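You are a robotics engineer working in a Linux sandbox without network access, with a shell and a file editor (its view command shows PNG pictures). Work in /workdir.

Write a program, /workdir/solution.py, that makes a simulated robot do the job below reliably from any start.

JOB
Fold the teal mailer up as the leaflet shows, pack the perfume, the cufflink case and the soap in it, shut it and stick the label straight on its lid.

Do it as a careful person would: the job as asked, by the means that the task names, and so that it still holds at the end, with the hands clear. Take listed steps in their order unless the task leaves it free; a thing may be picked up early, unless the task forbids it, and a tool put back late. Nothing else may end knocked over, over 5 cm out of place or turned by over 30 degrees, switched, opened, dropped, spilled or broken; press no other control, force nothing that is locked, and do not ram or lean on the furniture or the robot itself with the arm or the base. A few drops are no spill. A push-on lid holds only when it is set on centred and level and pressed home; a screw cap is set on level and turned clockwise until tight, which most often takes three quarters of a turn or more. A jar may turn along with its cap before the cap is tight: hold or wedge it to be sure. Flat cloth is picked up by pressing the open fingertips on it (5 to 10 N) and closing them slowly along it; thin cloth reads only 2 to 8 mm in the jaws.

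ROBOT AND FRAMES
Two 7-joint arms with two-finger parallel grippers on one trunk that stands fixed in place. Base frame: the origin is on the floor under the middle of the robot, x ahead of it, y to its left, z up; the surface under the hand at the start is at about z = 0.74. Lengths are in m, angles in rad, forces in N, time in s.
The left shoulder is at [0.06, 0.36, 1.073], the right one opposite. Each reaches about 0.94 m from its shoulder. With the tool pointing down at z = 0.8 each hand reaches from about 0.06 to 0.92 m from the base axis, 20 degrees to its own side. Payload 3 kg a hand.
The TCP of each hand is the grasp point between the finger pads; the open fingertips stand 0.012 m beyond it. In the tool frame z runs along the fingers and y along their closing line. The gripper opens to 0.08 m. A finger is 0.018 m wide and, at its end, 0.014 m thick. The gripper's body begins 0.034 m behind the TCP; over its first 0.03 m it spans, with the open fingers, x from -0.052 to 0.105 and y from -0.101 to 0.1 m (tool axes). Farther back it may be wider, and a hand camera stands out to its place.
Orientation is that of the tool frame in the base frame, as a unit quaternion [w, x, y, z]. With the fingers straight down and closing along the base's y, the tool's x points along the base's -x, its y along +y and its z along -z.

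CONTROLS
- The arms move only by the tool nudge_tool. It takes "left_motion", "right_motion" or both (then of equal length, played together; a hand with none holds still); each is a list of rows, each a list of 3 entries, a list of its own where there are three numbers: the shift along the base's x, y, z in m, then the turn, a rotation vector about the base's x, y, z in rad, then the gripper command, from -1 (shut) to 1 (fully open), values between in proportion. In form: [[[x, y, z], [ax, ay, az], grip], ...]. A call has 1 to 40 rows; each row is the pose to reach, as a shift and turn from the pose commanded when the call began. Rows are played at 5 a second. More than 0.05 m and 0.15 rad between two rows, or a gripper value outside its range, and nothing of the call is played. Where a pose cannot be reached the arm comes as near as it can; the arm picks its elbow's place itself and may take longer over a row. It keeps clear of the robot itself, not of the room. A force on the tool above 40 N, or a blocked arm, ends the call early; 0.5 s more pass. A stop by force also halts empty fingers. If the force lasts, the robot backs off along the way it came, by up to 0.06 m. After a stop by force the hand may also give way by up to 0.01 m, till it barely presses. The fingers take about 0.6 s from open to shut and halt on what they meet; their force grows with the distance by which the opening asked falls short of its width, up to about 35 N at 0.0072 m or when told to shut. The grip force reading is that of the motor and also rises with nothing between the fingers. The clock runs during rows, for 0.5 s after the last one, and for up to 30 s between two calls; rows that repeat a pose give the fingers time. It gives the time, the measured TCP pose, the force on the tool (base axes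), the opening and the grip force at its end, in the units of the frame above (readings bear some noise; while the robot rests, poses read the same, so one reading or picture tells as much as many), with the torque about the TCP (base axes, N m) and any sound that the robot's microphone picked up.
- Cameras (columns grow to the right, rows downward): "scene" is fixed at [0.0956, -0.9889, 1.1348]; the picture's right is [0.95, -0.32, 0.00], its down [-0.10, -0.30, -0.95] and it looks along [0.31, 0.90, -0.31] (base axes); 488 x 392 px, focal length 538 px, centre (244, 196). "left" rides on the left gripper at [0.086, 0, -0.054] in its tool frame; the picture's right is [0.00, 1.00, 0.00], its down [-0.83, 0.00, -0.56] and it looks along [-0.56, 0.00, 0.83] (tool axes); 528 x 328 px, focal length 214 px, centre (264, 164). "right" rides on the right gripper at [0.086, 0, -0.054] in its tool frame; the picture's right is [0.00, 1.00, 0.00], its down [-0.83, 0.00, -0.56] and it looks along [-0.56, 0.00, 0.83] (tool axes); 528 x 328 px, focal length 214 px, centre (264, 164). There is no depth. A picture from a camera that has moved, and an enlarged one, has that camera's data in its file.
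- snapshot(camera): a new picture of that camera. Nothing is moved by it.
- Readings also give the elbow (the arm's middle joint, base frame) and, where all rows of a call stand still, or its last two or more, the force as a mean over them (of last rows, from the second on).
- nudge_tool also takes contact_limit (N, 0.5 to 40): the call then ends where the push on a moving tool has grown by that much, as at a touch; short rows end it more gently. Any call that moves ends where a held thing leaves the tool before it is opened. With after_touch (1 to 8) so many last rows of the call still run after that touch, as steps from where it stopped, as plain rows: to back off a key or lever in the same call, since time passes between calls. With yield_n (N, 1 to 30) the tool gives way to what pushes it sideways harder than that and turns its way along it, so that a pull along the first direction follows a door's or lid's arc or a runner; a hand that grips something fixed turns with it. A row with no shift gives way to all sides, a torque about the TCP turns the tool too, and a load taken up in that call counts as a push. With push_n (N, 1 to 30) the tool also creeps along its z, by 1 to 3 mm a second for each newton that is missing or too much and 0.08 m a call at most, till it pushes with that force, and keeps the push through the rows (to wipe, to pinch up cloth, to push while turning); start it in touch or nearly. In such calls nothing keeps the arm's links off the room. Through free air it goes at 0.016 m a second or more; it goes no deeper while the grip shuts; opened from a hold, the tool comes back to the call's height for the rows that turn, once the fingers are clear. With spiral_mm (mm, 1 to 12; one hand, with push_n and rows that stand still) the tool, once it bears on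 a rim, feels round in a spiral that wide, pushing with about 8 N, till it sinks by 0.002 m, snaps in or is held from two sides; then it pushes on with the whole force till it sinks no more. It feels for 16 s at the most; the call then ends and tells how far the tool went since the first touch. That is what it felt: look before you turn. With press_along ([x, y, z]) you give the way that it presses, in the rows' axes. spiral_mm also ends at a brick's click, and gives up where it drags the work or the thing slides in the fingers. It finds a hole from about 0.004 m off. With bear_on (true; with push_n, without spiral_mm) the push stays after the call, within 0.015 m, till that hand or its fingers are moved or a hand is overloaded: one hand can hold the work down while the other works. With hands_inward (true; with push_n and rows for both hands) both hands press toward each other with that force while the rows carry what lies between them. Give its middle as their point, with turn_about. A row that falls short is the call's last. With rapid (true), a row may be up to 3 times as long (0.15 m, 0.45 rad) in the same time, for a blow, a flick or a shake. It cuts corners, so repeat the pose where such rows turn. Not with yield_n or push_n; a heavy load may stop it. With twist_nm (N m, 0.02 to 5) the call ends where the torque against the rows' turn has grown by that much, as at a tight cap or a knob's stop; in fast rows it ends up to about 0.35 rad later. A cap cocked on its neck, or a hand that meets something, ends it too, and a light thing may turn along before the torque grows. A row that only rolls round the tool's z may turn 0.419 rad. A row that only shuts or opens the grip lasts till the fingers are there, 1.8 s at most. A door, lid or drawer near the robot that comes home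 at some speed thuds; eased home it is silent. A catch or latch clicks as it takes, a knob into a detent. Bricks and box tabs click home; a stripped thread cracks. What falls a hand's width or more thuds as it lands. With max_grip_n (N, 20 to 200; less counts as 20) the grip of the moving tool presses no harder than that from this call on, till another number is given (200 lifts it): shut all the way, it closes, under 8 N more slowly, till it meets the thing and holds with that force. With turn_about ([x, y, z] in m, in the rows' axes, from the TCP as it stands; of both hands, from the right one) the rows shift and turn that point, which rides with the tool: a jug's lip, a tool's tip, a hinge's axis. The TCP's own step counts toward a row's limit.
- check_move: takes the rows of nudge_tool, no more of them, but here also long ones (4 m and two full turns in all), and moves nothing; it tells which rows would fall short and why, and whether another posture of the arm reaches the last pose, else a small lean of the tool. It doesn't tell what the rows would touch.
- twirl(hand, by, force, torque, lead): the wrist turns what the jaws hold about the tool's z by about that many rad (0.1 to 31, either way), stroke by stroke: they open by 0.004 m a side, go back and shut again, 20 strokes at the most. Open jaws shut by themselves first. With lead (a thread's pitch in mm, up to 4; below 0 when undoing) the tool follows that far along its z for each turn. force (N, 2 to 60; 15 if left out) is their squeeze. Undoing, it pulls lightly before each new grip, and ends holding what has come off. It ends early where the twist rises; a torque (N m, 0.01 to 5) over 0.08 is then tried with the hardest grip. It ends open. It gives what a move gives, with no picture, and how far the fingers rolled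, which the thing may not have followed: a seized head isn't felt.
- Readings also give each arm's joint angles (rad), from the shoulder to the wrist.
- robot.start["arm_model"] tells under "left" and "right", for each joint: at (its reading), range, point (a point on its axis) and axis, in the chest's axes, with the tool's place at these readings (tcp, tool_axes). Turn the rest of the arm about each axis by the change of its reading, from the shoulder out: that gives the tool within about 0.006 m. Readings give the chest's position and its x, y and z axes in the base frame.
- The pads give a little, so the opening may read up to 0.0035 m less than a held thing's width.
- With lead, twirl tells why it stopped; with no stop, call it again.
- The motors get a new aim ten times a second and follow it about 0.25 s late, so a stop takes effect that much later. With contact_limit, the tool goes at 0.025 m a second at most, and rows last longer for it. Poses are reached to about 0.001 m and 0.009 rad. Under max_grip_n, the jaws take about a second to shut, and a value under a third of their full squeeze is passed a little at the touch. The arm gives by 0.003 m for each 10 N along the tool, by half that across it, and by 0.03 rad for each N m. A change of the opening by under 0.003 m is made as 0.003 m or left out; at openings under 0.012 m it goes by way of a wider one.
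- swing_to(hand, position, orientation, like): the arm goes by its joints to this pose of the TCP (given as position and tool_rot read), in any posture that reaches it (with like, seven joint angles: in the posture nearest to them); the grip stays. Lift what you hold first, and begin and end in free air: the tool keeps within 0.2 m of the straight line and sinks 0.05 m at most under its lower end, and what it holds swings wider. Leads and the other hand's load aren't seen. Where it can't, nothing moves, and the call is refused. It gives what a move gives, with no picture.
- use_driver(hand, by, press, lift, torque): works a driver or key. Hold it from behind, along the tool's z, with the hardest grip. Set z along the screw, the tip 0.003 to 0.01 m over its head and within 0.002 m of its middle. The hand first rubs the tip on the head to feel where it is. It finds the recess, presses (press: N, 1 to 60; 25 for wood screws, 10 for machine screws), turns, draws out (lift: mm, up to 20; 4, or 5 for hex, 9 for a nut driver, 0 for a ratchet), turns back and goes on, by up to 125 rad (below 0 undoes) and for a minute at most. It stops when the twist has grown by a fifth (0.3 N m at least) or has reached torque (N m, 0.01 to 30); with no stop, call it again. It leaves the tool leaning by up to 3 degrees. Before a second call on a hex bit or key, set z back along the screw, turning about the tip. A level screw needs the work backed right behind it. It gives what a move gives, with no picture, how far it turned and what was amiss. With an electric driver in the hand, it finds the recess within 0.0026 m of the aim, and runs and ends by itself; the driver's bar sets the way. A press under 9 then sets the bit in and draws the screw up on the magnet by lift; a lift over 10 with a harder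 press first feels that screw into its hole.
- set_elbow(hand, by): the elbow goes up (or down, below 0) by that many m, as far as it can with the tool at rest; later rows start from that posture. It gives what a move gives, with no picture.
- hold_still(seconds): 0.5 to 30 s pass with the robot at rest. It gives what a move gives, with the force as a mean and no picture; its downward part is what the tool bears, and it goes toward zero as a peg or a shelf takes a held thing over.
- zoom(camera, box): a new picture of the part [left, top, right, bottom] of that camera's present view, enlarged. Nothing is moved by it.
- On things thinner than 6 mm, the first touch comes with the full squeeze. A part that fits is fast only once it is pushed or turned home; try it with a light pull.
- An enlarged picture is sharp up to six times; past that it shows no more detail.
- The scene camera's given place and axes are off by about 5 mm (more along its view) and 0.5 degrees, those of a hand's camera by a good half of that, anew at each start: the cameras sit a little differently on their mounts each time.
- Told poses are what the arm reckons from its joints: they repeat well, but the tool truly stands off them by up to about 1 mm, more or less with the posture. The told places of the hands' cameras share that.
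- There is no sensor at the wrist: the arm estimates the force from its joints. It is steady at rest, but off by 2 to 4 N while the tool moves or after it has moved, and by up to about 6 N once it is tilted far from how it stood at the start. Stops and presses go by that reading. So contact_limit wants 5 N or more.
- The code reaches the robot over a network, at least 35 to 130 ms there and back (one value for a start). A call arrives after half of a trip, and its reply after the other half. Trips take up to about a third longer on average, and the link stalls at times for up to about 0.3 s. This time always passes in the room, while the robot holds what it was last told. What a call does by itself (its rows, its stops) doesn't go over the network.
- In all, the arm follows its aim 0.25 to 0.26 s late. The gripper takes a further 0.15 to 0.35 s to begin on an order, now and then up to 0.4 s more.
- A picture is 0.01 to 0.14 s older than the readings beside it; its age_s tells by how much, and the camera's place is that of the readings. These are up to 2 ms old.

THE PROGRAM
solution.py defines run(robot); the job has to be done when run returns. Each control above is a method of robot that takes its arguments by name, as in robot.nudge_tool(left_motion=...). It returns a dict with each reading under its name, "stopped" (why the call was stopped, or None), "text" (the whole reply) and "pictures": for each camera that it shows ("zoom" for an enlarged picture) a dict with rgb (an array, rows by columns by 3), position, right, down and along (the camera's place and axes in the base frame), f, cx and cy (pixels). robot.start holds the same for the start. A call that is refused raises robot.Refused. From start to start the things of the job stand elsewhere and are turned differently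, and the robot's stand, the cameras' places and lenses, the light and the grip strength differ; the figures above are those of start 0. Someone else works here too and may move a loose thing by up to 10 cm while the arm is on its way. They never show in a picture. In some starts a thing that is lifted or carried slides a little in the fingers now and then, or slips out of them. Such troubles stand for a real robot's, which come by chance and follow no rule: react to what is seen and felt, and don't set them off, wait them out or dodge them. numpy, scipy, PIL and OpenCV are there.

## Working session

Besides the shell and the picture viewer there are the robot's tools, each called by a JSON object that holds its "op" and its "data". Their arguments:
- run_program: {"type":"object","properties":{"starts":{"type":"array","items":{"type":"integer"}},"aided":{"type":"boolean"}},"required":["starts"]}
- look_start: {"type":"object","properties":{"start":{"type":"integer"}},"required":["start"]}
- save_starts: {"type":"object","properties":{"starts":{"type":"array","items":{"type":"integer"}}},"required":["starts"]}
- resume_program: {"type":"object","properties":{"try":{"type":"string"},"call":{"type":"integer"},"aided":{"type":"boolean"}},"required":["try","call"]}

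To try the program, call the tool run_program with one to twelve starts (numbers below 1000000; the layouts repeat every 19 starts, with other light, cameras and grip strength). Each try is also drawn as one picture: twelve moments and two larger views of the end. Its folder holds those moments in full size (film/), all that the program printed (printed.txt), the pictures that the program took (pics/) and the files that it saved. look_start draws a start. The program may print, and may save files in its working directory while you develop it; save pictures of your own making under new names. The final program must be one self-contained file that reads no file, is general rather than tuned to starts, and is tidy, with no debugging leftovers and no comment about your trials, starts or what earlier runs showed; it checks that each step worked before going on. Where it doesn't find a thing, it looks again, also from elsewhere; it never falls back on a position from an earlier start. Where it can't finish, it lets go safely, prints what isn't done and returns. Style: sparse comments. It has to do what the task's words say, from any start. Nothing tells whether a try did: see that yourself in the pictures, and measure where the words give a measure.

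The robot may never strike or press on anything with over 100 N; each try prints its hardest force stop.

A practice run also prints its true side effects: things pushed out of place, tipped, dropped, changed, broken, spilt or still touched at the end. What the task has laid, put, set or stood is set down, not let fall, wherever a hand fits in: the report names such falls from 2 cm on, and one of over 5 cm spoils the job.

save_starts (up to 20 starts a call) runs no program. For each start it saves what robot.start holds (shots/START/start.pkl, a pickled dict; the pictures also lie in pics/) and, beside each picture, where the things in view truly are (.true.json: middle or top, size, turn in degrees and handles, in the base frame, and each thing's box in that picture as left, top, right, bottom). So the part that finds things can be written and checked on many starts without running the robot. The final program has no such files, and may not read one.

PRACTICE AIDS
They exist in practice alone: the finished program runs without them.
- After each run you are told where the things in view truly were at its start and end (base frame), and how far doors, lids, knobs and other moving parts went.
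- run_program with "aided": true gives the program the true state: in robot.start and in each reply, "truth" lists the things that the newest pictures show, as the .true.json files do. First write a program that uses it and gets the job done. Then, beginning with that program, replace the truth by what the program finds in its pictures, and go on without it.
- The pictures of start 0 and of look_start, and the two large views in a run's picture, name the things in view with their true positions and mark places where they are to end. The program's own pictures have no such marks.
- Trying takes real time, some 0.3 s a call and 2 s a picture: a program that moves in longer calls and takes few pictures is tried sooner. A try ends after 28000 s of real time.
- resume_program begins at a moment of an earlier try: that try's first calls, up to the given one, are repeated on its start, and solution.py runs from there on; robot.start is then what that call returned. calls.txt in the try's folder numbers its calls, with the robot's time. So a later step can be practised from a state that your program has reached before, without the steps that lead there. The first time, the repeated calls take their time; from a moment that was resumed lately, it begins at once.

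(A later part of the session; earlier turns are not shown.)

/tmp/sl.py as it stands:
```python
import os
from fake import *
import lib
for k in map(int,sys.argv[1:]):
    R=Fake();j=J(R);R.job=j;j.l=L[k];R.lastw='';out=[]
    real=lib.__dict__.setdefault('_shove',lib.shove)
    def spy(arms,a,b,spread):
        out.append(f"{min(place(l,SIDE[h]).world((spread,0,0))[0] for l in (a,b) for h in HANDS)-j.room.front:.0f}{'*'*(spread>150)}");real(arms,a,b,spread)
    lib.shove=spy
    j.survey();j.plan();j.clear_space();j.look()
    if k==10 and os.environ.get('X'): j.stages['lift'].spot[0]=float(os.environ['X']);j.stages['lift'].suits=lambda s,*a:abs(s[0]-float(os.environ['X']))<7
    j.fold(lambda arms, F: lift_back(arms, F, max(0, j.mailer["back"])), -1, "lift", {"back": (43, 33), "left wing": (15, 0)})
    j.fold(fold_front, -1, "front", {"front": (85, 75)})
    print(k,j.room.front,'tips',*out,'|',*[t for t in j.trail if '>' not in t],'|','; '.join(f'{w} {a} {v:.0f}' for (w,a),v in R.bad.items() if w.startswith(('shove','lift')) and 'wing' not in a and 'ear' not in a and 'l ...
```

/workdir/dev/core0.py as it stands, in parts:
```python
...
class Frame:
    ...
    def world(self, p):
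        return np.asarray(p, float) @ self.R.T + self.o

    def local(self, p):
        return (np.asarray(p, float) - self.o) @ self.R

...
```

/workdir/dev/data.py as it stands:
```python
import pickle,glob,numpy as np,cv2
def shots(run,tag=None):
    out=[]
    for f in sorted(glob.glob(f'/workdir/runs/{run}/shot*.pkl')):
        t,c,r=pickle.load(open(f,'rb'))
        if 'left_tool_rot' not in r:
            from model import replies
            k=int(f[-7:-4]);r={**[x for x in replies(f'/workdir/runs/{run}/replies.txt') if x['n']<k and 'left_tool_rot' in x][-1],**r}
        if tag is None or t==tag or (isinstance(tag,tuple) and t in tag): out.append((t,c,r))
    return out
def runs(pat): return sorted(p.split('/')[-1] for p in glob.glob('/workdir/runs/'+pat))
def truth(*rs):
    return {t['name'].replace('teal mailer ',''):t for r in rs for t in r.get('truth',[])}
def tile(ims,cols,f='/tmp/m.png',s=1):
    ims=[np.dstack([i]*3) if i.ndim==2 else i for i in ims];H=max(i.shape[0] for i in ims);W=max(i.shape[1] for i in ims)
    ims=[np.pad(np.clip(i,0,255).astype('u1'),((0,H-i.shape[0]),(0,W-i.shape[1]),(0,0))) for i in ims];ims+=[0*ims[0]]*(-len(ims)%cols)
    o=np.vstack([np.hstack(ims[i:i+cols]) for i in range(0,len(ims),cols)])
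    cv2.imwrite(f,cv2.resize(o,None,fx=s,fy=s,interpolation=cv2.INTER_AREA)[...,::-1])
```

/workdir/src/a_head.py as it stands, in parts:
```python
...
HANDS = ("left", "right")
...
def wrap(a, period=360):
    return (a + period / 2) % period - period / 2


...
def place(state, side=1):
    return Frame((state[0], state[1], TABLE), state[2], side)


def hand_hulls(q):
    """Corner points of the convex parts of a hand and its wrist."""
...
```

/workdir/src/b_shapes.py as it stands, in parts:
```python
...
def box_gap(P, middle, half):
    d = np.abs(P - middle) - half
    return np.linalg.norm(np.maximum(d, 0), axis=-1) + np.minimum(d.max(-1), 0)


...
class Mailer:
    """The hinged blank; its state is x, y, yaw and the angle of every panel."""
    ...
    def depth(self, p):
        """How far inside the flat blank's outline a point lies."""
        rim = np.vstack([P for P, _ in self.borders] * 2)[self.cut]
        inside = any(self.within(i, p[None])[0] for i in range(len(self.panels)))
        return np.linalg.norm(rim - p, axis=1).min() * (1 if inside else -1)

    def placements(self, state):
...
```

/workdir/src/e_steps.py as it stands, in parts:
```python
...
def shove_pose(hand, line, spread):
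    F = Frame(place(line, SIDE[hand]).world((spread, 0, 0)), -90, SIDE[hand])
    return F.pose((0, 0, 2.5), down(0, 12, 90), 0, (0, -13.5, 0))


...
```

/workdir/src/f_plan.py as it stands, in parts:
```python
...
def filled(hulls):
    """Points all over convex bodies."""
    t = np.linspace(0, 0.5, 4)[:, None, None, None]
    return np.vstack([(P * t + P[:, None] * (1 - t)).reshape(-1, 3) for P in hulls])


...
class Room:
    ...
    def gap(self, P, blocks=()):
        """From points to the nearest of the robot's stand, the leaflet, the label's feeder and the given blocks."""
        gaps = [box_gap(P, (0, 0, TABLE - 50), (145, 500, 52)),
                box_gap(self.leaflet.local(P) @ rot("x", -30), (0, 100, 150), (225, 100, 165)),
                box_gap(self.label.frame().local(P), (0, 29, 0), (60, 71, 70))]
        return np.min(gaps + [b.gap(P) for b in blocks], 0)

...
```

```bash
cd /workdir && cat src/d_arms.py; cat build; cat dev/fake.py; ./build final >/dev/null; diff dev/final_v2.py solution.py; cp dev/final_v2.py solution.py
```

```text
class Chain:
    """Kinematics of one arm."""

    def __init__(self, start, hand):
        self.hand, m = hand, start["arm_model"][hand]
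        C, c = np.array(start["chest axes"]).T, np.array(start["chest position"])
        self.at, self.range = np.array(m["at"]), np.array(m["range"])
        self.point, self.axis = (np.array(m["point"]) @ C.T + c) * 1000, unit(np.array(m["axis"]) @ C.T)
        self.tcp, self.R = (C @ m["tcp"] + c) * 1000, C @ np.array(m["tool_axes"]).T

    def forward(self, q):
        """The tool's pose, its Jacobian and the joints' places."""
        R, t, points, axes = np.eye(3), np.zeros(3), [], []
        for p, a, Q in zip(self.point, self.axis, Rot.from_rotvec(self.axis * (q - self.at)[:, None]).as_matrix()):
            points.append(R @ p + t)
            axes.append(R @ a)
            t, R = t + R @ (p - Q @ p), R @ Q
        pose = Pose(R @ self.tcp + t, R @ self.R)
        return pose, np.vstack([np.cross(axes, pose.p - points).T / 300, np.transpose(axes)]), points

    def follow(self, q, goal, steps=2):
        for _ in range(steps):
            pose, J, _ = self.forward(q)
            error = np.r_[(goal.p - pose.p) / 300, Rot.from_matrix(goal.R @ pose.R.T).as_rotvec()]
            q = q + J.T @ np.linalg.solve(J @ J.T + 1e-3 * np.eye(6), error)
        return q

    def easy(self, goal):
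        """The joint angles for a pose with the elbow up and a little out, which keeps the forearms apart."""
        q = self.at
        for pose in route(self.hand, Pose(self.tcp, self.R), goal) + [goal] * 6:
            q = self.follow(q + (q[2] - ELBOW_OUT) * np.array((0.7, 0, -0.7, 0, 0, 0, 0)), pose)
        return q

    def margin(self, q):
        return np.minimum(q - self.range[:, 0], self.range[:, 1] - q)

    def balls(self, q):
        """Middles of balls that stand for the wrist, forearm and elbow, and for the shoulder."""
        pose, J, points = self.forward(q)
        inward, back = SIDE[self.hand] * J[3:, 5], unit(points[3] - points[4])
        forearm = points[4] + np.array([(85, 0), (85, 60), (55, 130), (0, 220), (30, 390)]) @ (inward, back)
        elbow, shoulder = points[3] + np.outer((-55, 55), J[3:, 3]), points[0] + np.outer((-80, 0, 80), J[3:, 1])
        return np.vstack([forearm, elbow, pose.p - 230 * pose.R[:, 2]]), shoulder

    def trace(self, q, path):
        """The joint angles along a path, as the arm would pick them."""
        return np.array([q := self.follow(q, pose) for pose in spaced([[self.forward(q)[0]] + path])[0]])

    def postures(self, q):
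        """Other joint angles that leave the tool where it is."""
        pose = self.forward(q)[0]
        for sign in (1, -1):
            x, way = q, None
            for _ in range(5):
                v = np.linalg.svd(self.forward(x)[1])[2][-1]
                way = v * (sign if way is None else np.sign(v @ way))
                x = self.follow(x + 0.35 * way, pose, 3)
                yield x


def spaced(paths, step=40):
    """Cuts paths that are played together into rows, leaving out their first poses."""
    n = max(map(len, paths))
    paths, rows = [p + p[-1:] * (n - len(p)) for p in paths], [[] for _ in paths]
    for i in range(n - 1):
        k = int(max((p[i].gap(p[i + 1]) / (step, 0.14)).max() for p in paths) - 1e-6) + 1
        for p, out in zip(paths, rows):
            out += [p[i].toward(p[i + 1], (j + 1) / k) for j in range(k)]
    return rows


def lean_and_roll(A, B):
    lean = Rot.align_vectors([B[:, 2]], [A[:, 2]])[0]
    return lean.as_rotvec(), np.degrees(Rot.from_matrix((lean.as_matrix() @ A).T @ B).as_rotvec()[2])


def route(hand, a, b):
    """Poses from a to b that lean the tool directly and roll it the way that does not wind up the wrist."""
    lean, roll = lean_and_roll(a.R, b.R)
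    slack = down(180 + 60 * SIDE[hand])
    unwound = lean_and_roll(slack, b.R)[1] - lean_and_roll(slack, a.R)[1]
    roll = unwound + wrap(roll - unwound)
    n = int(max(np.linalg.norm(b.p - a.p) / 39, np.hypot(np.linalg.norm(lean), np.radians(roll)) / 0.135)) + 1
    return [Pose(a.p + (b.p - a.p) * t, Rot.from_rotvec(lean * t).as_matrix() @ a.R @ rot("z", roll * t), b.w)
            for t in np.arange(1, n + 1) / n]


class Sketch:
    """Stands in for the arms and notes where a step would take the hands."""

    def __init__(self, aim):
        self.aim, self.poses, self.clicks = aim, [], 0

    def measured(self, hand):
        return self.aim[hand]

    def force(self, hand):
        return np.zeros(3)

    def move(self, paths, step=40, **options):
        lists = [[self.aim[h]] + (p if isinstance(p, list) else [p]) for h, p in paths.items()]
        self.play(dict(zip(paths, spaced(lists, step))), **options)

    def go(self, goals, **options):
        """Through free air by way of the given poses."""
        lists = {h: p if isinstance(p, list) else [p] for h, p in goals.items()}
        self.move({h: sum((route(h, a, b) for a, b in zip([self.aim[h]] + p, p)), []) for h, p in lists.items()}, **options)

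    def play(self, rows, **options):
        for hand, poses in rows.items():
            self.poses += poses
            self.aim[hand] = poses[-1]

    def prepare(self, hand, path, alone=True):
        pass

    def unwind(self, hand, leeway=0.7):
        pass


class Arms(Sketch):
    def __init__(self, robot):
        self.robot, self.reply, self.carrying = robot, robot.start, False
        self.chain = {h: Chain(robot.start, h) for h in HANDS}
        super().__init__({h: self.measured(h) for h in HANDS})

    def measured(self, hand):
        w, x, y, z = self.reply[hand + "_tool_rot"]
        return Pose(np.array(self.reply[hand + "_position"]) * 1000, Rot.from_quat([x, y, z, w]).as_matrix(),
                    np.clip(self.reply[hand + "_width"] * 1000, 0, 80))

    def force(self, hand):
        return np.array(self.reply[hand + "_wrist_force"])

    def motion(self, hand, poses):
        a = self.aim[hand]
        return [[((q.p - a.p) / 1000).tolist(), Rot.from_matrix(q.R @ a.R.T).as_rotvec().tolist(),
                 float(np.clip(q.w / 40 - 1, -1, 1))] for q in poses]

    def play(self, rows, **options):
        while any(rows.values()):
            part = {h: poses[:40] for h, poses in rows.items()}
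            try:
                self.reply = self.robot.nudge_tool(**{h + "_motion": self.motion(h, p) for h, p in part.items()}, **options)
            except self.robot.Refused as refusal:
                raise Stopped(str(refusal)) from None
            text = self.reply["text"]
            short = [1000 * float(m) + 200 * float(rad) for m, rad in re.findall(r"short by ([\d.]+) m and ([\d.]+) rad", text)]
            why = self.reply["stopped"] or "out of reach" * (max(short, default=0) > 15)
            row = int((re.findall(r"stopped in row (\d+)", text) or [41])[0])
            self.clicks += " ".join(re.findall(r"heard: (.*)", text)).count("click")
            self.aim.update({h: poses[:row][-1] for h, poses in part.items()})
            for h in HANDS:
                now = self.measured(h).jaws(self.aim[h].w)
                if why or short or now.gap(self.aim[h])[0] > max(1.3, np.linalg.norm(self.force(h))):
                    self.aim[h] = now
            if why and "left the tool" not in why:
                raise (Cramped if short or "robot's body" in why else Stopped)(why)
            if why and self.carrying:
                self.carrying = False
                raise Stopped(why)
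            rows = {h: poses[max(1, row - 1):] for h, poses in rows.items()}

    def visit(self, poses):
        """Takes the hands to poses in the open, keeping their height until they are nearly there."""
        poses = {h: self.uncramped(h, q) for h, q in poses.items()}
        try:
            self.go({h: [self.aloft(h, q), q] for h, q in poses.items()})
        except Cramped:
            for hand, pose in poses.items():
                self.swing(hand, pose)
            self.go(poses)
        for hand in poses:
            self.unwind(hand)

    def aloft(self, hand, q):
        return q.up(max(0, min(self.aim[hand].p[2], TABLE + 210) - q.p[2]))

    def joints(self, hand):
        return np.array(self.reply[hand + "_joint angles"])

    def prepare(self, hand, path, alone=True):
        """In free air, takes a posture from which the path stays inside the joints' ranges and clear of the robot."""
        chain, now = self.chain[hand], self.joints(hand)
        other = [self.chain[h].balls(self.joints(h))[0] for h in HANDS if h != hand and alone]

        def gap(q):
            forearm, shoulder = chain.balls(q)
            return np.linalg.norm(forearm[:, None] - np.vstack([shoulder, *other]), axis=-1).min() - 110

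        def worth(q):
            Q = chain.trace(q, path)
            room = min(0.5, np.delete(chain.margin(Q), 3, 1).min())
            tight = max(0, 45 - min(map(gap, Q[::-4])))
            return room - 0.1 * np.abs(Q[:, 4]).max() - 0.05 * np.linalg.norm(q - now) - tight / 120

        stay = worth(now)
        best = max(chain.easy(self.aim[hand]), *chain.postures(now), key=worth) if stay < 0.3 else now
        if best is not now and worth(best) > stay + 0.08:
            self.swing(hand, self.aim[hand], best)

    def unwind(self, hand, leeway=0.7):
        q = self.joints(hand)
        if not -leeway < q[2] - ELBOW_OUT < 0.7 or abs(q[4]) > 1.7:
            self.swing(hand, self.aim[hand])

    def swing(self, hand, pose, joints=None):
        x, y, z, w = Rot.from_matrix(pose.R).as_quat().tolist()
        like = (self.chain[hand].easy(pose) if joints is None else joints).tolist()
        with suppress(self.robot.Refused):
            self.reply = self.robot.swing_to(hand=hand, position=(pose.p / 1000).tolist(), orientation=[w, x, y, z], like=like)
            self.aim[hand] = (self.measured(hand) if self.reply["stopped"] else pose).jaws(self.aim[hand].w)

    def uncramped(self, hand, q):
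        """The pose, moved away from the shoulder if the elbow cannot fold that far."""
        out = (q.p - 207 * q.R[:, 2] - self.chain[hand].point[0]) * (1, 1, 0)
        return q.shifted(unit(out) * max(0, 315 - np.linalg.norm(out)))
#!/usr/bin/env python3
"""./build [until] [run unit] -> dev solution.py ; ./build final"""
import sys,glob,pickle,base64,os
os.chdir('/workdir');a=sys.argv[1:]
s=''.join(open(f).read() for f in sorted(glob.glob('src/*.py')))
if a!=['final']:
    r='None'
    if len(a)>1:
        d=glob.glob(f'runs/{a[1]}')[0];b=open(f'{d}/unit{int(a[2]):02d}.pkl','rb').read();r=f'__import__("pickle").loads(__import__("base64").b64decode({base64.b64encode(b)!r}))';print(d,'call',pickle.loads(b)['n'])
    if os.environ.get('FRESH'): r=f"{{**{r},'n':{os.environ['FRESH']},'fresh':1,'pinching':None}}"
    if os.environ.get('EXTRA'): s+='\n\n'+open(os.environ['EXTRA']).read()
    if os.environ.get('FAULT'):
        f=s[s.index('def shut_lid'):s.index('def label_grip')]
        s+='\n\n'+f.replace('def shut_lid','def _bad_shut').replace('(50, 101), (56, 110), (60, 114), (64, 114), (71, 108)','(50, 93), (56, 95), (60, 97), (64, 97), (69, 97)')+open('dev/fault.py').read()
    s+=f'\n_UNTIL={a[0] if a else 99}\n_RESUME={r}\n'+open('dev/hooks.py').read()
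open('solution.py','w').write(s);compile(s,'s','exec')
"""kinematic stand-in: joint limits, clearances, durations"""
from lib import *
import sys,model,collections
from layouts import L
class Fake:
    class Refused(Exception): pass
    def __init__(s):
        s.start=pickle.load(open('/workdir/shots/12/start.pkl','rb'));s.ch={h:Chain(s.start,h) for h in HANDS};s.q={h:s.ch[h].at for h in HANDS}
        s.p={h:s.ch[h].forward(s.q[h])[0].jaws(80) for h in HANDS};s.t=0;s.n=0;s.bad=collections.OrderedDict();s.start={**s.start,**s.reply()};s.held=0
        import core0;s.old={h:core0.Chain(s.start,h) for h in HANDS}
    def reply(s):
        r={'text':'heard: click','stopped':None}
        for h in HANDS:
            x,y,z,w=Rot.from_matrix(s.p[h].R).as_quat();r|={h+'_position':s.p[h].p/1000,h+'_tool_rot':[w,x,y,z],h+'_width':s.p[h].w/1000,h+'_wrist_force':[0,0,0],h+'_joint angles':s.q[h]}
        return r
    def flag(s,where,what,v,lim):
        if v<lim: s.bad[where,what]=min(v,s.bad.get((where,what),1e9))
    def nudge_tool(s,**kw):
        fr=sys._getframe(1)
        while fr.f_code.co_name in('play','move','go','views','<listcomp>'): fr=fr.f_back
        where=f'{fr.f_code.co_name}+{fr.f_lineno-fr.f_code.co_firstlineno}'
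        if where.startswith('look'): where='look@'+s.lastw
        else: s.lastw=where
        p0=dict(s.p);rows={h:kw[h+'_motion'] for h in HANDS if h+'_motion' in kw};s.n+=1;s.t+=.65;j=s.job
        for i in range(len(next(iter(rows.values())))):
            s.t+=.2
            for h,r in rows.items():
                q=Pose(p0[h].p+np.array(r[i][0])*1000,Rot.from_rotvec(r[i][1]).as_matrix()@p0[h].R,(r[i][2]+1)*40);assert (q.gap(s.p[h])<(50,.15)).all(),where
                s.p[h]=q;s.q[h]=s.ch[h].follow(s.q[h],q,3);m=s.ch[h].margin(s.q[h]);m[3]+=.1;s.flag(where,f'{h[0]} j{m.argmin()+1}',m.min()*100,8)
                s.flag(where,f'{h[0]} stretch',s.q[h][3]*100,65);s.flag(where,f'{h[0]} own',(lambda a,b:np.linalg.norm(a[:,None]-b,axis=-1).min()-110)(*s.ch[h].balls(s.q[h])),22)
                if j.room:
                    P=filled(hand_hulls(q));s.flag(where,h[0]+' room',j.room.gap(P,[g for g in j.goods if not g.foot and g is not getattr(j,'cur',0)]).min(),10 if 'take_label' not in where else -12)
                    s.flag(where,h[0]+' table',np.vstack(hand_hulls(q)[:4])[:,2].min()-740,3)
                    if 'go' in(sys._getframe(3).f_code.co_name,) or where.startswith(('stow','pick','set_down','shove+')):
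                        m=j.mailer;T=m.placements(j.true);P=P[P[:,2]>752]
                        for (n,pn),(R,t) in zip(m.panels.items(),T):
                            o=np.array(pn[3]);s.flag(where,h[0]+' '+n,box_gap((P-t)@R,(*(o.max(0)+o.min(0))/2,1.5),(*(o.max(0)-o.min(0))/2,1.5)).min(),.5 if 'set_down' in where or 'stow' in where else 7)
            if i%3==0:
                d=model.near(*[model.arm_world(s.old[h],s.q[h],s.p[h].w,Pose) for h in HANDS],45)
                if d: s.flag((where+f':{i}' if len(sys.argv)>2 else where.split('+')[0])+(j.pinching or ' ')[0],d[0][1]+'/'+d[0][2],d[0][0],27)
        return s.reply()
    def swing_to(s,hand,like,**kw): s.q[hand]=np.array(like);s.t+=4;s.swings+=1;return s.reply()
    swings=0
import lib;lib.fit=lambda m,s,*a:(s,1)
class J(Job):
    def survey(s):
        l=s.l;s.mailer.state[:3]=l[0];s.true=s.mailer.state.copy()
        for b,v in zip(s.goods+[s.label],l[1:5]): b.state=np.array(v,float)
        s.arms.go({h:s.lookout(h) for h in HANDS});s.arms.go({h:s.lookout(h,480,240,0,0) for h in HANDS});s.room=Room(*l[5:],s.label);s.look();s.trail=[]
    def picture(s,h): return None
    def look(s,**e):
        for n,a in e.items(): s.mailer[n]=a
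        if np.abs(s.true-s.mailer.state)[:3].max()>1: s.trail.append(','.join(f'{v:.0f}' for v in s.mailer.state[:3]))
        s.true=s.mailer.state.copy();s.views({h:ready(s.stand(),h) for h in HANDS if h!=s.pinching})
        for h in HANDS:
            if h!=s.pinching and s.mailer['front']>20: s.views({h:peek(s.stand(),h,s.mailer['lid']>60)});s.arms.visit({h:ready(s.stand(),h)})
    def find(s,b,*a): s.cur=b;return True
    def check_grip(s,*a): pass
    def stow(s,g): super().stow(g);g.done=1
    def packed(s,g): return hasattr(g,'done')
    def straighten(s,D): s.on=Block('','',(9,9,0));s.on.state=s.mailer.state
    def stuck(s): return getattr(s,'on',None)
    def park(s,g): r=super().park(g);st=g.state;s.trail.append(f'{g.name[:4]}>{st[0]:.0f},{st[1]:.0f}');s.cur=0;return r
if __name__=='__main__':
  for k in map(int,sys.argv[1:2]):
    R=Fake();j=J(R);R.job=j;j.l=L[k];R.lastw=''
    try:
        for f in(j.fold_up,j.pack,j.shut,j.stick): f()
    except Trouble as e: print('TROUBLE',e)
    print(f'== {k} t={R.t:.0f} calls={R.n} swings={R.swings}',*[f'{n}:{s.spot[0]:.0f},{s.spot[1]:.0f}({s.cost(s.spot[None,:2])[0]:.0f})' for n,s in j.stages.items()]);print('  ',*j.trail)
    print('  ','; '.join(f'{w} {a} {v:.0f}' for (w,a),v in R.bad.items()),flush=True)
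968c968
<     for w in (8.9, 9.8, 8.3):
---
>     for w in (8.9, 9.8, 8.3, 9.3):
970,974c970,975
<         arms.move({work: [astride(F, 20, 13), astride(F, 18, 13)] + [astride(F, 18, w)] * 3 + [astride(F, z, w)]})
<         for lean in (2, 4, 5, 5, 5, 5, 5, 5, 2, 0, 3, 6, 4):
<             if arms.clicks < 2:
<                 z -= np.clip((33 - arms.force(work)[2]) / 3, 0, min(1.5, z - 4))
<                 arms.move({work: [astride(F, z, w, lean)] * 3})
---
>         with suppress(Stopped):
>             arms.move({work: [astride(F, 20, 13), astride(F, 18, 13)] + [astride(F, 18, w)] * 3 + [astride(F, z, w)]})
>             for lean in (2, 4, 5, 5, 5, 5, 5, 5, 2, 0, 3, 6, 4):
>                 if arms.clicks < 2:
>                     z -= np.clip((32 - arms.force(work)[2]) / 3, 0, min(1.5, z - 4))
>                     arms.move({work: [astride(F, z, w, lean)] * 3})
981c982
< def lock_side(arms, F, back_is_loose):
---
> def lock_side(arms, F, back):
986c987,988
<     prop = lambda y, z: F.pose((-57, y, z), down(180, 36, 180), 0, (0, -13.6, 0))
---
>     tuck = lambda a, w, r=201, x=-62: F.pose(rot("x", a - 90) @ (x, 0, r) + (0, 59, 1.5), rot("x", a - 90) @ down(180, 36, 180), w)
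>     above = F.pose((-85, -60, 260), down(180, 36, 180), 80)
989,993c991,993
<     # The hand pushes the mailer along a little: an outer wall that leans out jams the inner one on the ears.
<     for b, r, lean, push in ((150, 13, 50, 0), (172, 16, 37, 0), (190, 20, 26, 0), (210, 25, 14, 1), (228, 30, 5, 4),
<                              (243, 35, 0, 7), (255, 40, 0, 8), (262, 42, 0, 8)):
<         w, pushed = (92.6 - inner_point(90, b, r)[0]) / cosd(lean), Frame(F.world((-push, 0, 0)), F.yaw, F.side)
<         roll.append(pushed.pose(inner_point(90, b, r), down(-90, lean), w, (0, w / 2, 0)))
---
>     for b, r, lean in ((150, 13, 50), (172, 16, 37), (190, 20, 26), (210, 25, 14), (228, 30, 5), (243, 35, 0), (255, 40, 0), (262, 42, 0)):
>         w = (92.6 - inner_point(90, b, r)[0]) / cosd(lean)
>         roll.append(F.pose(inner_point(90, b, r), down(-90, lean), w, (0, w / 2, 0)))
1002,1009c1002,1010
<     above = F.pose((-85, -60, 260), down(180, 36, 180))
<     if back_is_loose:
<         arms.move({hold: [above, prop(180, 265), prop(186, 186)]}, 30)
<         arms.move({hold: [prop(150, 190), prop(110, 200), prop(53.5, 205)]}, 15)
<     arms.move({work: roll[4:] + [astride(pushed, 22, 13)]}, 6)
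<     press_side(arms, pushed)
<     if back_is_loose:
<         arms.move({hold: [prop(96, 205), prop(108, 270), above], work: ready(F, work)})
---
>     arms.move({hold: [above, tuck(back, 80, 270), tuck(back, 80, 235)]}, 30)
>     arms.move({hold: [tuck(back, w) for w in (80, 30, 0, 0, 0)] + [tuck(91, 0)]}, 15)
>     # The mailer is drawn against the working hand, since an outer wall that leans out jams the inner one on the ears.
>     arms.move({hold: tuck(91, 0, 200, -55)}, 4)
>     arms.move({work: roll[4:7]}, 6)
>     arms.move({hold: [tuck(92.5, 14, 201, x) for x in (-55, -55, -55, -60)]})
>     arms.move({work: [roll[7], astride(F, 22, 13)]}, 6)
>     press_side(arms, F)
>     arms.move({hold: [tuck(90, 50), tuck(90, 50, 260), above], work: ready(F, work)})
1225c1226
<         """Ways to press on the blank for a stroke, each with the room that it leaves."""
---
>         """Ways to press on the blank for a stroke, each with the room that it leaves, also to the table's edge."""
1227c1228,1229
<         for y, spread, skew in flat if self.mailer["back"] < 15 else [(-22, 192, wrap(before[2] + 90))]:
---
>         beside_lid = [(y, 192, wrap(before[2] + 90)) for y in (-22, 0, 25)]
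>         for y, spread, skew in flat if self.mailer["back"] < 15 else beside_lid:
1235c1237
<                     room = min(room, tip[0] - self.room.front - 8, self.mailer.depth(place(state).local(tip)) - 4,
---
>                     room = min(room, tip[0] - self.room.front - 45, self.mailer.depth(place(state).local(tip)) - 4,
1409c1411
<                     (lambda arms, F: lock_side(arms, F, s < 0), s)]
---
>                     (lambda arms, F: lock_side(arms, F, 90 if s > 0 else 70), s)]
1420c1422
<                 ("lift", [(lift_back, -1)], {}, edge + 25, 475, (420, 0)),
---
>                 ("lift", [(lift_back, -1)], {}, edge + 45, 495, (420, 0)),
1583c1585
<         self.fold(lambda arms, F: lock_side(arms, F, side < 0), side, hand,
---
>         self.fold(lambda arms, F: lock_side(arms, F, self.mailer["back"]), side, hand,
```

```bash
cd /workdir && for k in 4 7 10 12 13; do (./py /tmp/sl.py $k > /tmp/sl_$k.txt 2>&1 &) ; done; sleep 100; cat /tmp/sl_{4,7,10,12,13}.txt; nproc; cat dev/layouts.py | head -40
```

```text
4 296.0 tips 161 106 112* | 437,28,-60 430,17,-90 455,30,-90 | lift_back  lobe/l6 9; shove+10 r room 9
7 244.0 tips 143 147 112* 203* | 397,78,-105 395,65,-90 460,94,-82 460,65,-90 | shove+6 r room -3; shove+10 r room -12
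10 396.0 tips 76 69* | 465,-20,-90 550,-5,-90 | 
12 396.0 tips 58 69* | 465,5,-90 550,0,-90 | 
13 196.0 tips 157 189* | 360,15,-90 418,25,-90 | shove+10 r room -8; shove+11 r room -2
2
# mailer, perfume, case, soap, label, front, left, leaflet foot
L={0:((419,-301,7),(419,184,131),(527,257,150),(303,82,170),(382,-506,-86),196,500,(644,52,-84)),
1:((399,-193,-82),(403,169,-85),(504,202,-155),(653,77,6),(524,-479,-85),244,504,(728,153,-92)),
5:((403,-129,25),(445,190,85),(547,139,-161),(578,264,-14),(438,-490,-55),244,500,(706,120,-81)),
8:((363,-12,-117),(469,310,180),(588,132,-137),(365,348,104),(562,-420,-88),196,552,(670,208,-98)),
11:((422,6,-109),(517,285,5),(402,272,68),(607,198,39),(443,-446,-89),296,552,(716,212,-91)),
12:((519,13,-117),(721,167,149),(647,266,118),(458,368,159),(664,-324,-97),390,648,(900,163,-86)),
14:((436,-68,-176),(524,227,131),(607,119,-32),(415,246,44),(608,-464,-65),244,552,(747,188,-92)),
4:((533,30,-21),(394,252,-120),(685,363,-68),(533,372,-71),(535,-272,-118),296,552,(825,230,-90)),
7:((482,49,-144),(485,337,55),(656,369,88),(350,300,0),(382,-283,-56),244,552,(722,270,-90)),
13:((384,46,-105),(350,379,-155),(492,363,98),(567,214,152),(528,-254,-112),196,600,(690,200,-85)),
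16:((472,-152,128),(422,263,-171),(503,171,-146),(330,169,2),(401,-466,-124),196,552,(705,140,-88)),
2:((490,-272,72),(465,142,-93),(410,26,-59),(309,90,-34),(348,-549,-94),196,450,(740,-10,-90)),
18:((349,-145,-73),(404,208,-17),(525,199,-146),(571,321,76),(323,-536,-86),196,450,(680,0,-82))}

import glob as _gl, pickle as _pk
for _d in sorted(_gl.glob('/workdir/runs/08[34]_*')+_gl.glob('/workdir/runs/106_*')):
    _S=_pk.load(open(_d+'/unit02.pkl','rb'))
    L[int(_d.split('start')[1])%19]=[_S['mailer'][:3],*[b[0] for b in _S['blocks']],*_S['room']]
```

```bash
cd /workdir && cat src/a_head.py src/b_shapes.py
```

```text
import re
from contextlib import suppress

import cv2
import numpy as np
from scipy import ndimage
from scipy.optimize import least_squares
from scipy.spatial.transform import Rotation as Rot

# Lengths are in mm and angles in degrees.
HANDS = ("left", "right")
SIDE = {"left": -1, "right": 1}
TABLE, CARD, TIP = 740.0, 3.0, 12.4
ELBOW_OUT = 0.45
CELL = 4.0
GRID_X, GRID_Y = np.arange(40, 1040, CELL), np.arange(-760, 740, CELL)


class Trouble(Exception):
    """A step cannot be finished."""


class Stopped(Trouble):
    """A move ended early."""


class Cramped(Stopped):
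    """An arm could not follow a move."""


def sind(a):
    return np.sin(np.radians(a))


def cosd(a):
    return np.cos(np.radians(a))


def wrap(a, period=360):
    return (a + period / 2) % period - period / 2


def unit(v):
    return v / (np.linalg.norm(v, axis=-1, keepdims=True) + 1e-12)


def rot(axis, deg):
    a = np.array({"x": (1, 0, 0), "y": (0, 1, 0), "z": (0, 0, 1)}[axis] if isinstance(axis, str) else axis, float)
    return Rot.from_rotvec(unit(a) * np.radians(deg)).as_matrix()


def down(cam, lean=0, toward=0):
    """Fingers down with the camera toward the azimuth cam; the wrist leans toward another azimuth."""
    return rot((-sind(toward), cosd(toward), 0), lean) @ rot("z", cam) @ np.diag([1.0, -1.0, -1.0])


class Pose:
    """TCP, tool axes and jaw opening."""

    def __init__(self, p, R, w=0.0):
        self.p, self.R, self.w = np.array(p, float), R, w

    def shifted(self, d):
        return Pose(self.p + d, self.R, self.w)

    def up(self, dz):
        return self.shifted((0, 0, dz))

    def jaws(self, w):
        return Pose(self.p, self.R, w)

    def toward(self, o, t):
        v = Rot.from_matrix(o.R @ self.R.T).as_rotvec()
        return Pose(self.p + (o.p - self.p) * t, Rot.from_rotvec(v * t).as_matrix() @ self.R, self.w + (o.w - self.w) * t)

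    def gap(self, o):
        return np.array([np.linalg.norm(o.p - self.p), Rot.from_matrix(o.R @ self.R.T).magnitude()])


class Frame:
    """A frame on the table; with side -1 its x is mirrored, so that either hand can work at +x."""

    def __init__(self, o, yaw, side=1):
        self.o, self.yaw, self.side = np.array(o, float), yaw, side
        self.R = rot("z", yaw) @ np.diag([side, 1.0, 1.0])

    def facing(self, side):
        return Frame(self.o, self.yaw, side)

    def world(self, p):
        return np.asarray(p, float) @ self.R.T + self.o

    def local(self, p):
        return (np.asarray(p, float) - self.o) @ self.R

    def pose(self, p, R, w=0.0, at=(0, 0, 0)):
        """The pose that puts the tool point `at` (from the fingertips' middle) on the local point p."""
        p = np.asarray(p, float) - R @ (np.array(at, float) + (0, 0, TIP))
        return Pose(self.world(p), self.R @ R @ np.diag([1.0, self.side, 1.0]), w)


def place(state, side=1):
    return Frame((state[0], state[1], TABLE), state[2], side)


def hand_hulls(q):
    """Corner points of the convex parts of a hand and its wrist."""
    def box(xs, ys, zs):
        return [(x, y, z) for x in xs for y in ys for z in zs]

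    def drum(r, zs):
        return [(r * cosd(a), r * sind(a), z) for a in range(0, 360, 45) for z in zs]

    h = q.w / 2
    parts = [box((-17, 17), (-92, 92), (-46.5,)) + box((-20, 20), (-101, 101), (-56,)) + box((-29, 29), (-96, 96), (-118, -150)),
             box((-52, -30), (-16, 16), (-58, -98)),
             [(x, y, z) for y in (-13, 13) for x, z in ((90, -61), (109, -83), (88, -97), (73, -75), (28, -110), (26, -99))],
             drum(48, (-125, -210)) + drum(58, (-260, -300))]
    for s in (-1, 1):
        parts += [box((-8.8, 8.8), (s * h, s * (h + 13.5)), (0, -18)),
                  box((-8.8, 8.8), (s * (h + 7), s * (h + 15)), (-18,)) + box((-10.5, 10.5), (s * (h + 10), s * (h + 24.5)), (-35, -47))]
    return [(np.array(P) + (0, 0, TIP)) @ q.R.T + q.p for P in parts]


def mirrored(half):
    return half + [(-x, y) for x, y in half[::-1]]


def rectangle(a, b):
    return mirrored([(a / 2, -b / 2), (a / 2, b / 2)])


def blank_panels():
    """name: (parent, hinge point, hinge axis, outline) of the flat blank; x runs right, y toward the lid."""
    panels = {"base": (None, (0, 0), (1, 0), rectangle(181.4, 118)),
              "front": ("base", (0, -59), (-1, 0), mirrored([(87.5, -119.8), (87.5, -59)])),
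              "back": ("base", (0, 59), (1, 0), mirrored([(87.5, 59), (87.5, 120)])),
              "lid": ("back", (0, 120), (1, 0), mirrored([(79.5, 120), (79.5, 234.5)])),
              "tuck": ("lid", (0, 234.5), (1, 0), mirrored([(75, 234.5), (75, 270), (69, 282.5), (55, 288.7)]))}
    ear = [(87.5, 62), (142, 62), (142, 102), (117, 115.7), (87.5, 117.7)]
    wing = [(79.5, 121.5), (98.5, 129), (108.5, 137.5), (122, 155), (131.3, 171), (131.3, 209.5), (79.5, 227.5)]
    for s, n in ((1, "right "), (-1, "left ")):
        for name, parent, hinge, outline in (
                ("front ear", "front", 87.5, [(x, -y) for x, y in ear[::-1]]),
                ("back ear", "back", 87.5, ear),
                ("outer", "base", 90.7, [(90.7, -60), (152, -60), (152, 60), (90.7, 60)]),
                ("top", n + "outer", 152, [(152, -56), (158.5, -56), (158.5, 56), (152, 56)]),
                ("inner", n + "top", 158.5, [(158.5, -56), (217.5, -53), (217.5, 53), (158.5, 56)]),
                ("wing", "lid", 79.5, wing)):
            panels[n + name] = (parent, (s * hinge, 0), (0, -s), [(s * x, y) for x, y in outline[::s]])
    return panels


def border(outline, gap):
    """Points along an anticlockwise outline, and the outward direction at each."""
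    points, outward = [], []
    for a, b in zip(np.array(outline, float), np.roll(outline, -1, 0)):
        length = np.linalg.norm(b - a)
        n = max(1, int(length / gap))
        points += [(*(a + (b - a) * (i + 0.5) / n), 0) for i in range(n)]
        outward += [((b - a)[1] / length, (a - b)[0] / length, 0)] * n
    return np.array(points), np.array(outward)


def box_gap(P, middle, half):
    d = np.abs(P - middle) - half
    return np.linalg.norm(np.maximum(d, 0), axis=-1) + np.minimum(d.max(-1), 0)


class Block:
    """An upright box; its state is x, y and yaw."""

    bleed = 0

    def __init__(self, name, tint, size, foot=0.0, state=None):
        self.name, self.tint, self.size, self.foot, self.state = name, tint, size, foot, state
        self.points, self.outward = border(rectangle(*size[:2]), 4)

    def frame(self):
        return place(self.state)

    def gap(self, P, state=None):
        return box_gap(place(self.state if state is None else state).local(P), 0, np.multiply(self.size, (0.5, 0.5, 1)))

    def rim(self, state):
        F, P = place(state), np.vstack([self.points + (0, 0, self.foot + z) for z in (0, self.size[2])])
        return F.world(P), np.vstack([self.outward] * 2) @ F.R.T

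    def tangents(self, state):
        return np.cross(self.rim(state)[1], (0, 0, 1))

    def shown(self, state, picture):
        P, out = self.rim(state)
        facing = ((picture.position - P) * out).sum(1) > 0
        return facing == (np.arange(len(P)) < len(self.points))


class HeldLabel(Block):
    """The label in the air; its state is x, y, yaw, height, pitch and roll."""

    def __init__(self, label):
        super().__init__(label.name, label.tint, label.size)

    def axes(self, state):
        return rot("z", state[2]) @ rot("x", state[4]) @ rot("y", state[5])

    def rim(self, state):
        R = self.axes(state)
        return self.points @ R.T + place(state).world((0, 0, state[3])), self.outward @ R.T

    def tangents(self, state):
        return np.cross(self.outward, (0, 0, 1)) @ self.axes(state).T

    def shown(self, state, picture):
        return True


class Mailer:
    """The hinged blank; its state is x, y, yaw and the angle of every panel."""

    name, tint = "mailer", "teal"
    bleed = 1.8  # Pixels by which a background e times as bright eats into the card.

    def __init__(self):
        self.panels = blank_panels()
        self.index = {n: 3 + i for i, n in enumerate(self.panels)}
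        self.borders = [border(p[3], 6) for p in self.panels.values()]
        self.sides = [border(p[3], 1000) for p in self.panels.values()]
        self.owner = np.tile(np.repeat(np.arange(len(self.panels)), [len(b[0]) for b in self.borders]), 2)
        self.state, self.fast = np.zeros(3 + len(self.panels)), {"left top", "right top", "tuck"}
        beyond = np.vstack([P + 0.5 * out for P, out in self.borders])
        self.cut = np.tile(~np.any([self.within(i, beyond) for i in range(len(self.panels))], 0), 2)
        for i, (P, out) in enumerate(self.borders):
            P -= out * ~self.cut[self.owner == i][:len(P), None]

    def __getitem__(self, name):
        return self.state[self.index[name]]

    def __setitem__(self, name, angle):
        self.state[self.index[name]] = angle

    def frame(self, side=1):
        return place(self.state, side)

    def loose(self, state):
        """The numbers of the state that are worth fitting: panels that are locked or lie on the table cannot move."""
        raised = {None: False}
        for name, (parent, *_) in self.panels.items():
            raised[name] = raised[parent] or state[self.index[name]] > 4
        return [0, 1, 2] + [i for name, i in self.index.items() if raised[name] and name not in self.fast]

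    def lock(self, hand):
        for name, angle in (("outer", 90), ("top", 79), ("inner", 101), ("front ear", 90), ("back ear", 90)):
            self[f"{hand} {name}"] = angle
            self.fast.add(f"{hand} {name}")
        self["front"] = self["back"] = 89.5
        self.fast |= {"front", "back"}

    def blocks(self):
        """Once the box stands: blocks that cover it and its open lid."""
        lid = Block("lid", self.tint, (266, 36, 235), state=np.r_[self.frame().world((0, 58, 0))[:2], self.state[2]])
        return [Block("box", self.tint, (190, 124, 66), state=self.state)] + [lid] * int(self["lid"] < 60) if self["front"] > 60 else []

    def within(self, i, P):
        middle, out = self.sides[i]
        return (P @ out.T < (middle * out).sum(1)).all(1)

    def depth(self, p):
        """How far inside the flat blank's outline a point lies."""
        rim = np.vstack([P for P, _ in self.borders] * 2)[self.cut]
        inside = any(self.within(i, p[None])[0] for i in range(len(self.panels)))
        return np.linalg.norm(rim - p, axis=1).min() * (1 if inside else -1)

    def placements(self, state):
        F = place(state)
        T = {None: (F.R, F.o)}
        turns = Rot.from_rotvec([(*p[2], 0) for p in self.panels.values()] * np.radians(state[3:, None])).as_matrix()
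        for (name, (parent, hinge, _, _)), Q in zip(self.panels.items(), turns):
            (R, t), p = T[parent], np.array((*hinge, CARD / 2))
            T[name] = R @ Q, t + R @ (p - Q @ p)
        return list(T.values())[1:]

    def rim(self, state):
        T = self.placements(state)
        P = [(P + (0, 0, z)) @ R.T + t for z in (0, CARD) for (P, _), (R, t) in zip(self.borders, T)]
        return np.vstack(P), np.vstack([out @ R.T for (_, out), (R, _) in zip(self.borders, T)] * 2)

    def tangents(self, state):
        return np.vstack([np.cross(out, (0, 0, 1)) @ R.T for (_, out), (R, _) in zip(self.borders, self.placements(state))] * 2)

    def corners(self, state):
        return [np.array([(x, y, CARD / 2) for x, y in p[3]]) @ R.T + t
                for p, (R, t) in zip(self.panels.values(), self.placements(state))]

    def first_hit(self, T, eye, P):
        """How far behind each point the line of sight first meets card."""
        first = np.full(len(P), np.inf)
        for i, (R, t) in enumerate(T):
            e, d = (eye - t) @ R, (P - eye) @ R
            s = (CARD * (e[2] > 0) - e[2]) / (d[:, 2] + 1e-9)
            first = np.where((s > 0) & self.within(i, e + d * s[:, None]), np.minimum(first, s), first)
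        return (first - 1) * np.linalg.norm(P - eye, axis=1)

    def shown(self, state, picture):
        """The rim points where teal ends: against the room, or at a brown cut edge."""
        T, (P, out) = self.placements(state), self.rim(state)
        normal = np.array([R[:, 2] for R, _ in T])[self.owner] * np.repeat((-1, 1), len(P) // 2)[:, None]
        sight = unit(picture.position - P)
        along = np.cross(out, normal)
        aside = unit(np.cross(along, sight))
        aside *= np.sign((aside * out).sum(1))[:, None]
        brown = self.cut & ((sight * out).sum(1) > 0.55)
        alone = np.isinf([self.first_hit(T, picture.position, P + d * aside) for d in (1.5, 5)]).all(0)
        return ((sight * normal).sum(1) > 0.1) & (self.first_hit(T, picture.position, P) > -1.5) & (brown | alone)
```

```bash
cd /workdir && ./ed <<'E'
@@ f_plan
        beside_lid = [(y, 192, wrap(before[2] + 90)) for y in (-22, 0, 25)]
=>
        beside_lid = [(y, spread, wrap(before[2] + 90)) for y in (-22, 0, 25) for spread in (192, 174)]
@@ f_plan
                               self.room.gap(np.vstack(hand_hulls(shove_pose(h, line, spread))), self.blocks).min())
=>
                               self.room.gap(filled(hand_hulls(shove_pose(h, line, spread))), self.blocks).min())
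E
sed -i "s/ and 'wing' not in a and 'ear' not in a and 'lid' not in a//" /tmp/sl.py
sed -i 's/{.\*.\*(spread>150)}/{"*"*(spread>150)}{"n"*(spread==174)}/' /tmp/sl.py; grep -n spread /tmp/sl.py
time ./py /tmp/sl.py 13 & ./py /tmp/sl.py 7; wait
```

```text
7:    def spy(arms,a,b,spread):
8:        out.append(f"{min(place(l,SIDE[h]).world((spread,0,0))[0] for l in (a,b) for h in HANDS)-j.room.front:.0f}{"*"*(spread>150)}{"n"*(spread==174)}");real(arms,a,b,spread)
13 196.0 tips 157 164*n | 360,15,-90 430,25,-90 | shove+10 r room 7; shove+10 r right wing 4; shove+10 r right back ear 3; shove+10 l left wing 5; shove+11 l left wing 7; shove+11 r right back ear 6; shove+11 r right wing 4
7 244.0 tips 143 147 113*n 207*n | 397,78,-105 395,65,-90 460,94,-82 460,65,-90 | shove+6 r room 7; shove+10 r room -5; shove+10 r right back ear -1; shove+10 r right wing -1; shove+11 r right back ear 1; shove+11 r right wing -1; shove+6 l left back ear 1; shove+6 l left wing 6; shove+10 l left back ear -1; shove+10 l left wing -1; shove+11 l left back ear 1; shove+11 l left wing -1
real	0m14.432s
user	0m14.219s
sys	0m0.126s
```

```bash
cd /workdir && ./ed <<'E'
@@ f_plan
        beside_lid = [(y, spread, wrap(before[2] + 90)) for y in (-22, 0, 25) for spread in (192, 174)]
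=>
        beside_lid = [(y, 188, wrap(before[2] + 90)) for y in (-40, -22, 0, 25)]
E
time ./py /tmp/sl.py 13 10 4 & ./py /tmp/sl.py 7 12; wait
```

```text
13 196.0 tips 157 124* | 360,15,-90 430,25,-90 | shove+10 r room 9; shove+11 r room 9
7 244.0 tips 143 147 111* | 397,78,-105 395,65,-90 412,77,-90 | shove+6 r room 0; shove+10 r room -1; shove+11 r room 2
12 396.0 tips 58 69* | 465,5,-90 550,0,-90 | shove+10 l left wing 1; shove+11 l left wing 1
10 396.0 tips 76 69* | 465,-20,-90 550,-5,-90 | shove+10 r right wing 3
4 296.0 tips 161 106 112* | 437,28,-60 430,17,-90 455,30,-90 | lift_back+16:0  lobe/l6 9; lift_back+16:3  lobe/l6 14; lift_back+16:6  lobe/l6 19; lift_back+16:9  lobe/l6 17
real	0m42.136s
user	0m41.617s
sys	0m0.189s
```

```bash
cd /workdir && cat > /tmp/cl.py <<'E'
from lib import *
m=Mailer()
for y in (-40,-22,0,25):
  row=[]
  for spread in (192,184,174,164):
    worst=(99,'')
    for back,wing in ((33,0),(43,15),(52,20)):
      m.state[:]=0;m.state[2]=-90;m['back']=back;m['left wing']=wing
      T=m.placements(m.state)
      for h in HANDS:
       for sk in(-4,0,4):
        line=np.r_[place(m.state).world((0,y,0))[:2],-90+sk]
        for up in (0,30,70):
          P=filled(hand_hulls(shove_pose(h,line,spread).up(up)));P=P[P[:,2]>752]
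          for (n,pn),(R,t) in zip(m.panels.items(),T):
            if any(k in n for k in('back','lid','wing','tuck')):
              o=np.array(pn[3]);d=box_gap((P-t)@R,(*(o.max(0)+o.min(0))/2,1.5),(*(o.max(0)-o.min(0))/2,1.5)).min()
              worst=min(worst,(round(d),n))
    row.append((spread,worst,round(m.depth(place(m.state).local(place(line,1).world((spread,0,0)))))))
  print(y,row)
E
./py /tmp/cl.py
```

```text
-40 [(192, (32, 'left back ear'), 26), (184, (25, 'left back ear'), 28), (174, (18, 'left back ear'), 27), (164, (14, 'left back ear'), 27)]
-22 [(192, (28, 'left back ear'), 26), (184, (20, 'left back ear'), 34), (174, (11, 'left back ear'), 44), (164, (2, 'left back ear'), 45)]
0 [(192, (29, 'left back ear'), 26), (184, (21, 'left back ear'), 34), (174, (11, 'left back ear'), 43), (164, (2, 'left back ear'), 44)]
25 [(192, (29, 'left back ear'), 16), (184, (22, 'left back ear'), 17), (174, (12, 'left back ear'), 18), (164, (3, 'left back ear'), 19)]
```

```bash
cd /workdir && ./ed <<'E'
@@ f_plan
        beside_lid = [(y, 188, wrap(before[2] + 90)) for y in (-40, -22, 0, 25)]
=>
        beside_lid = [(y, 185, wrap(before[2] + 90)) for y in (-32, -15, 5, 25)]
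E
sed -i "s/if w.startswith(('shove','lift')))/if w.startswith(('shove+6','lift')) or (w.startswith('shove') and 'room' in a))/" /tmp/sl.py
time ./py /tmp/sl.py 13 10 4 0 1 2 3 5 6 8 & ./py /tmp/sl.py 7 12 9 11 14 15 16 17 18; wait
```

```text
13 196.0 tips 157 132* | 360,15,-90 418,25,-90 | 
7 244.0 tips 143 147 102* 205* | 397,78,-105 395,65,-90 460,94,-82 460,65,-90 | shove+6 r room 5; shove+10 r room -8; shove+11 r room 5
10 396.0 tips 76 74* | 465,-20,-90 550,-5,-90 | 
12 396.0 tips 58 74* | 465,5,-90 550,0,-90 | 
9 348.0 tips 57 67* | 430,5,-90 505,0,-90 | lift_back+16:0  lobe/l6 16; lift_back+16:3  lobe/l6 22; lift_back+16:6  lobe/l6 26; lift_back+16:9  lobe/l6 22
4 296.0 tips 161 106 102* | 437,28,-60 430,17,-90 455,30,-90 | lift_back+16:0  lobe/l6 9; lift_back+16:3  lobe/l6 14; lift_back+16:6  lobe/l6 19; lift_back+16:9  lobe/l6 17
11 296.0 tips 100 104 84* | 395,-5,-98 395,0,-90 460,0,-90 | 
0 192.0 tips 172 163 106 118* | 386,-164,-30 329,-80,-68 325,-25,-90 460,-5,-90 | 
14 244.0 tips 145 181 186 | 440,-21,-135 425,-13,-98 425,-20,-90 | 
1 244.0 tips 160 | 405,-20,-90 | 
15 244.0 tips 98 | 415,-15,-90 | lift_back+16:0  lobe/l6 19; lift_back+16:3  lobe/l6 24; lift_back+16:9  lobe/l6 24
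2 196.0 tips 215 196 176 201 195 184* | 470,-195,30 438,-154,-8 410,-91,-45 397,-57,-75 395,-20,-90 460,-5,-90 | 
16 192.0 tips 204 176 205 160 173* | 443,-51,-195 411,-5,-158 387,10,-120 380,-15,-90 460,-5,-90 | 
3 296.0 tips 144 128 109* | 432,-111,-82 420,-20,-90 460,-5,-90 | 
17 192.0 tips 162 136* | 343,-52,-90 460,-5,-90 | 
5 244.0 tips 104 127 156 | 425,-80,-15 410,-50,-52 400,-20,-90 | 
18 192.0 tips 129 148* | 355,-25,-90 460,-5,-90 | 
6 240.0 tips 189 | 420,-20,-90 | lift_back+16:0  lobe/l6 18; lift_back+16:3  lobe/l6 22; lift_back+16:6  lobe/l6 26; lift_back+16:9  lobe/l6 21
8 196.0 tips 128 128 119* | 318,-15,-98 330,-10,-90 460,0,-90 | 
real	2m34.004s
user	2m32.224s
sys	0m0.503s
```

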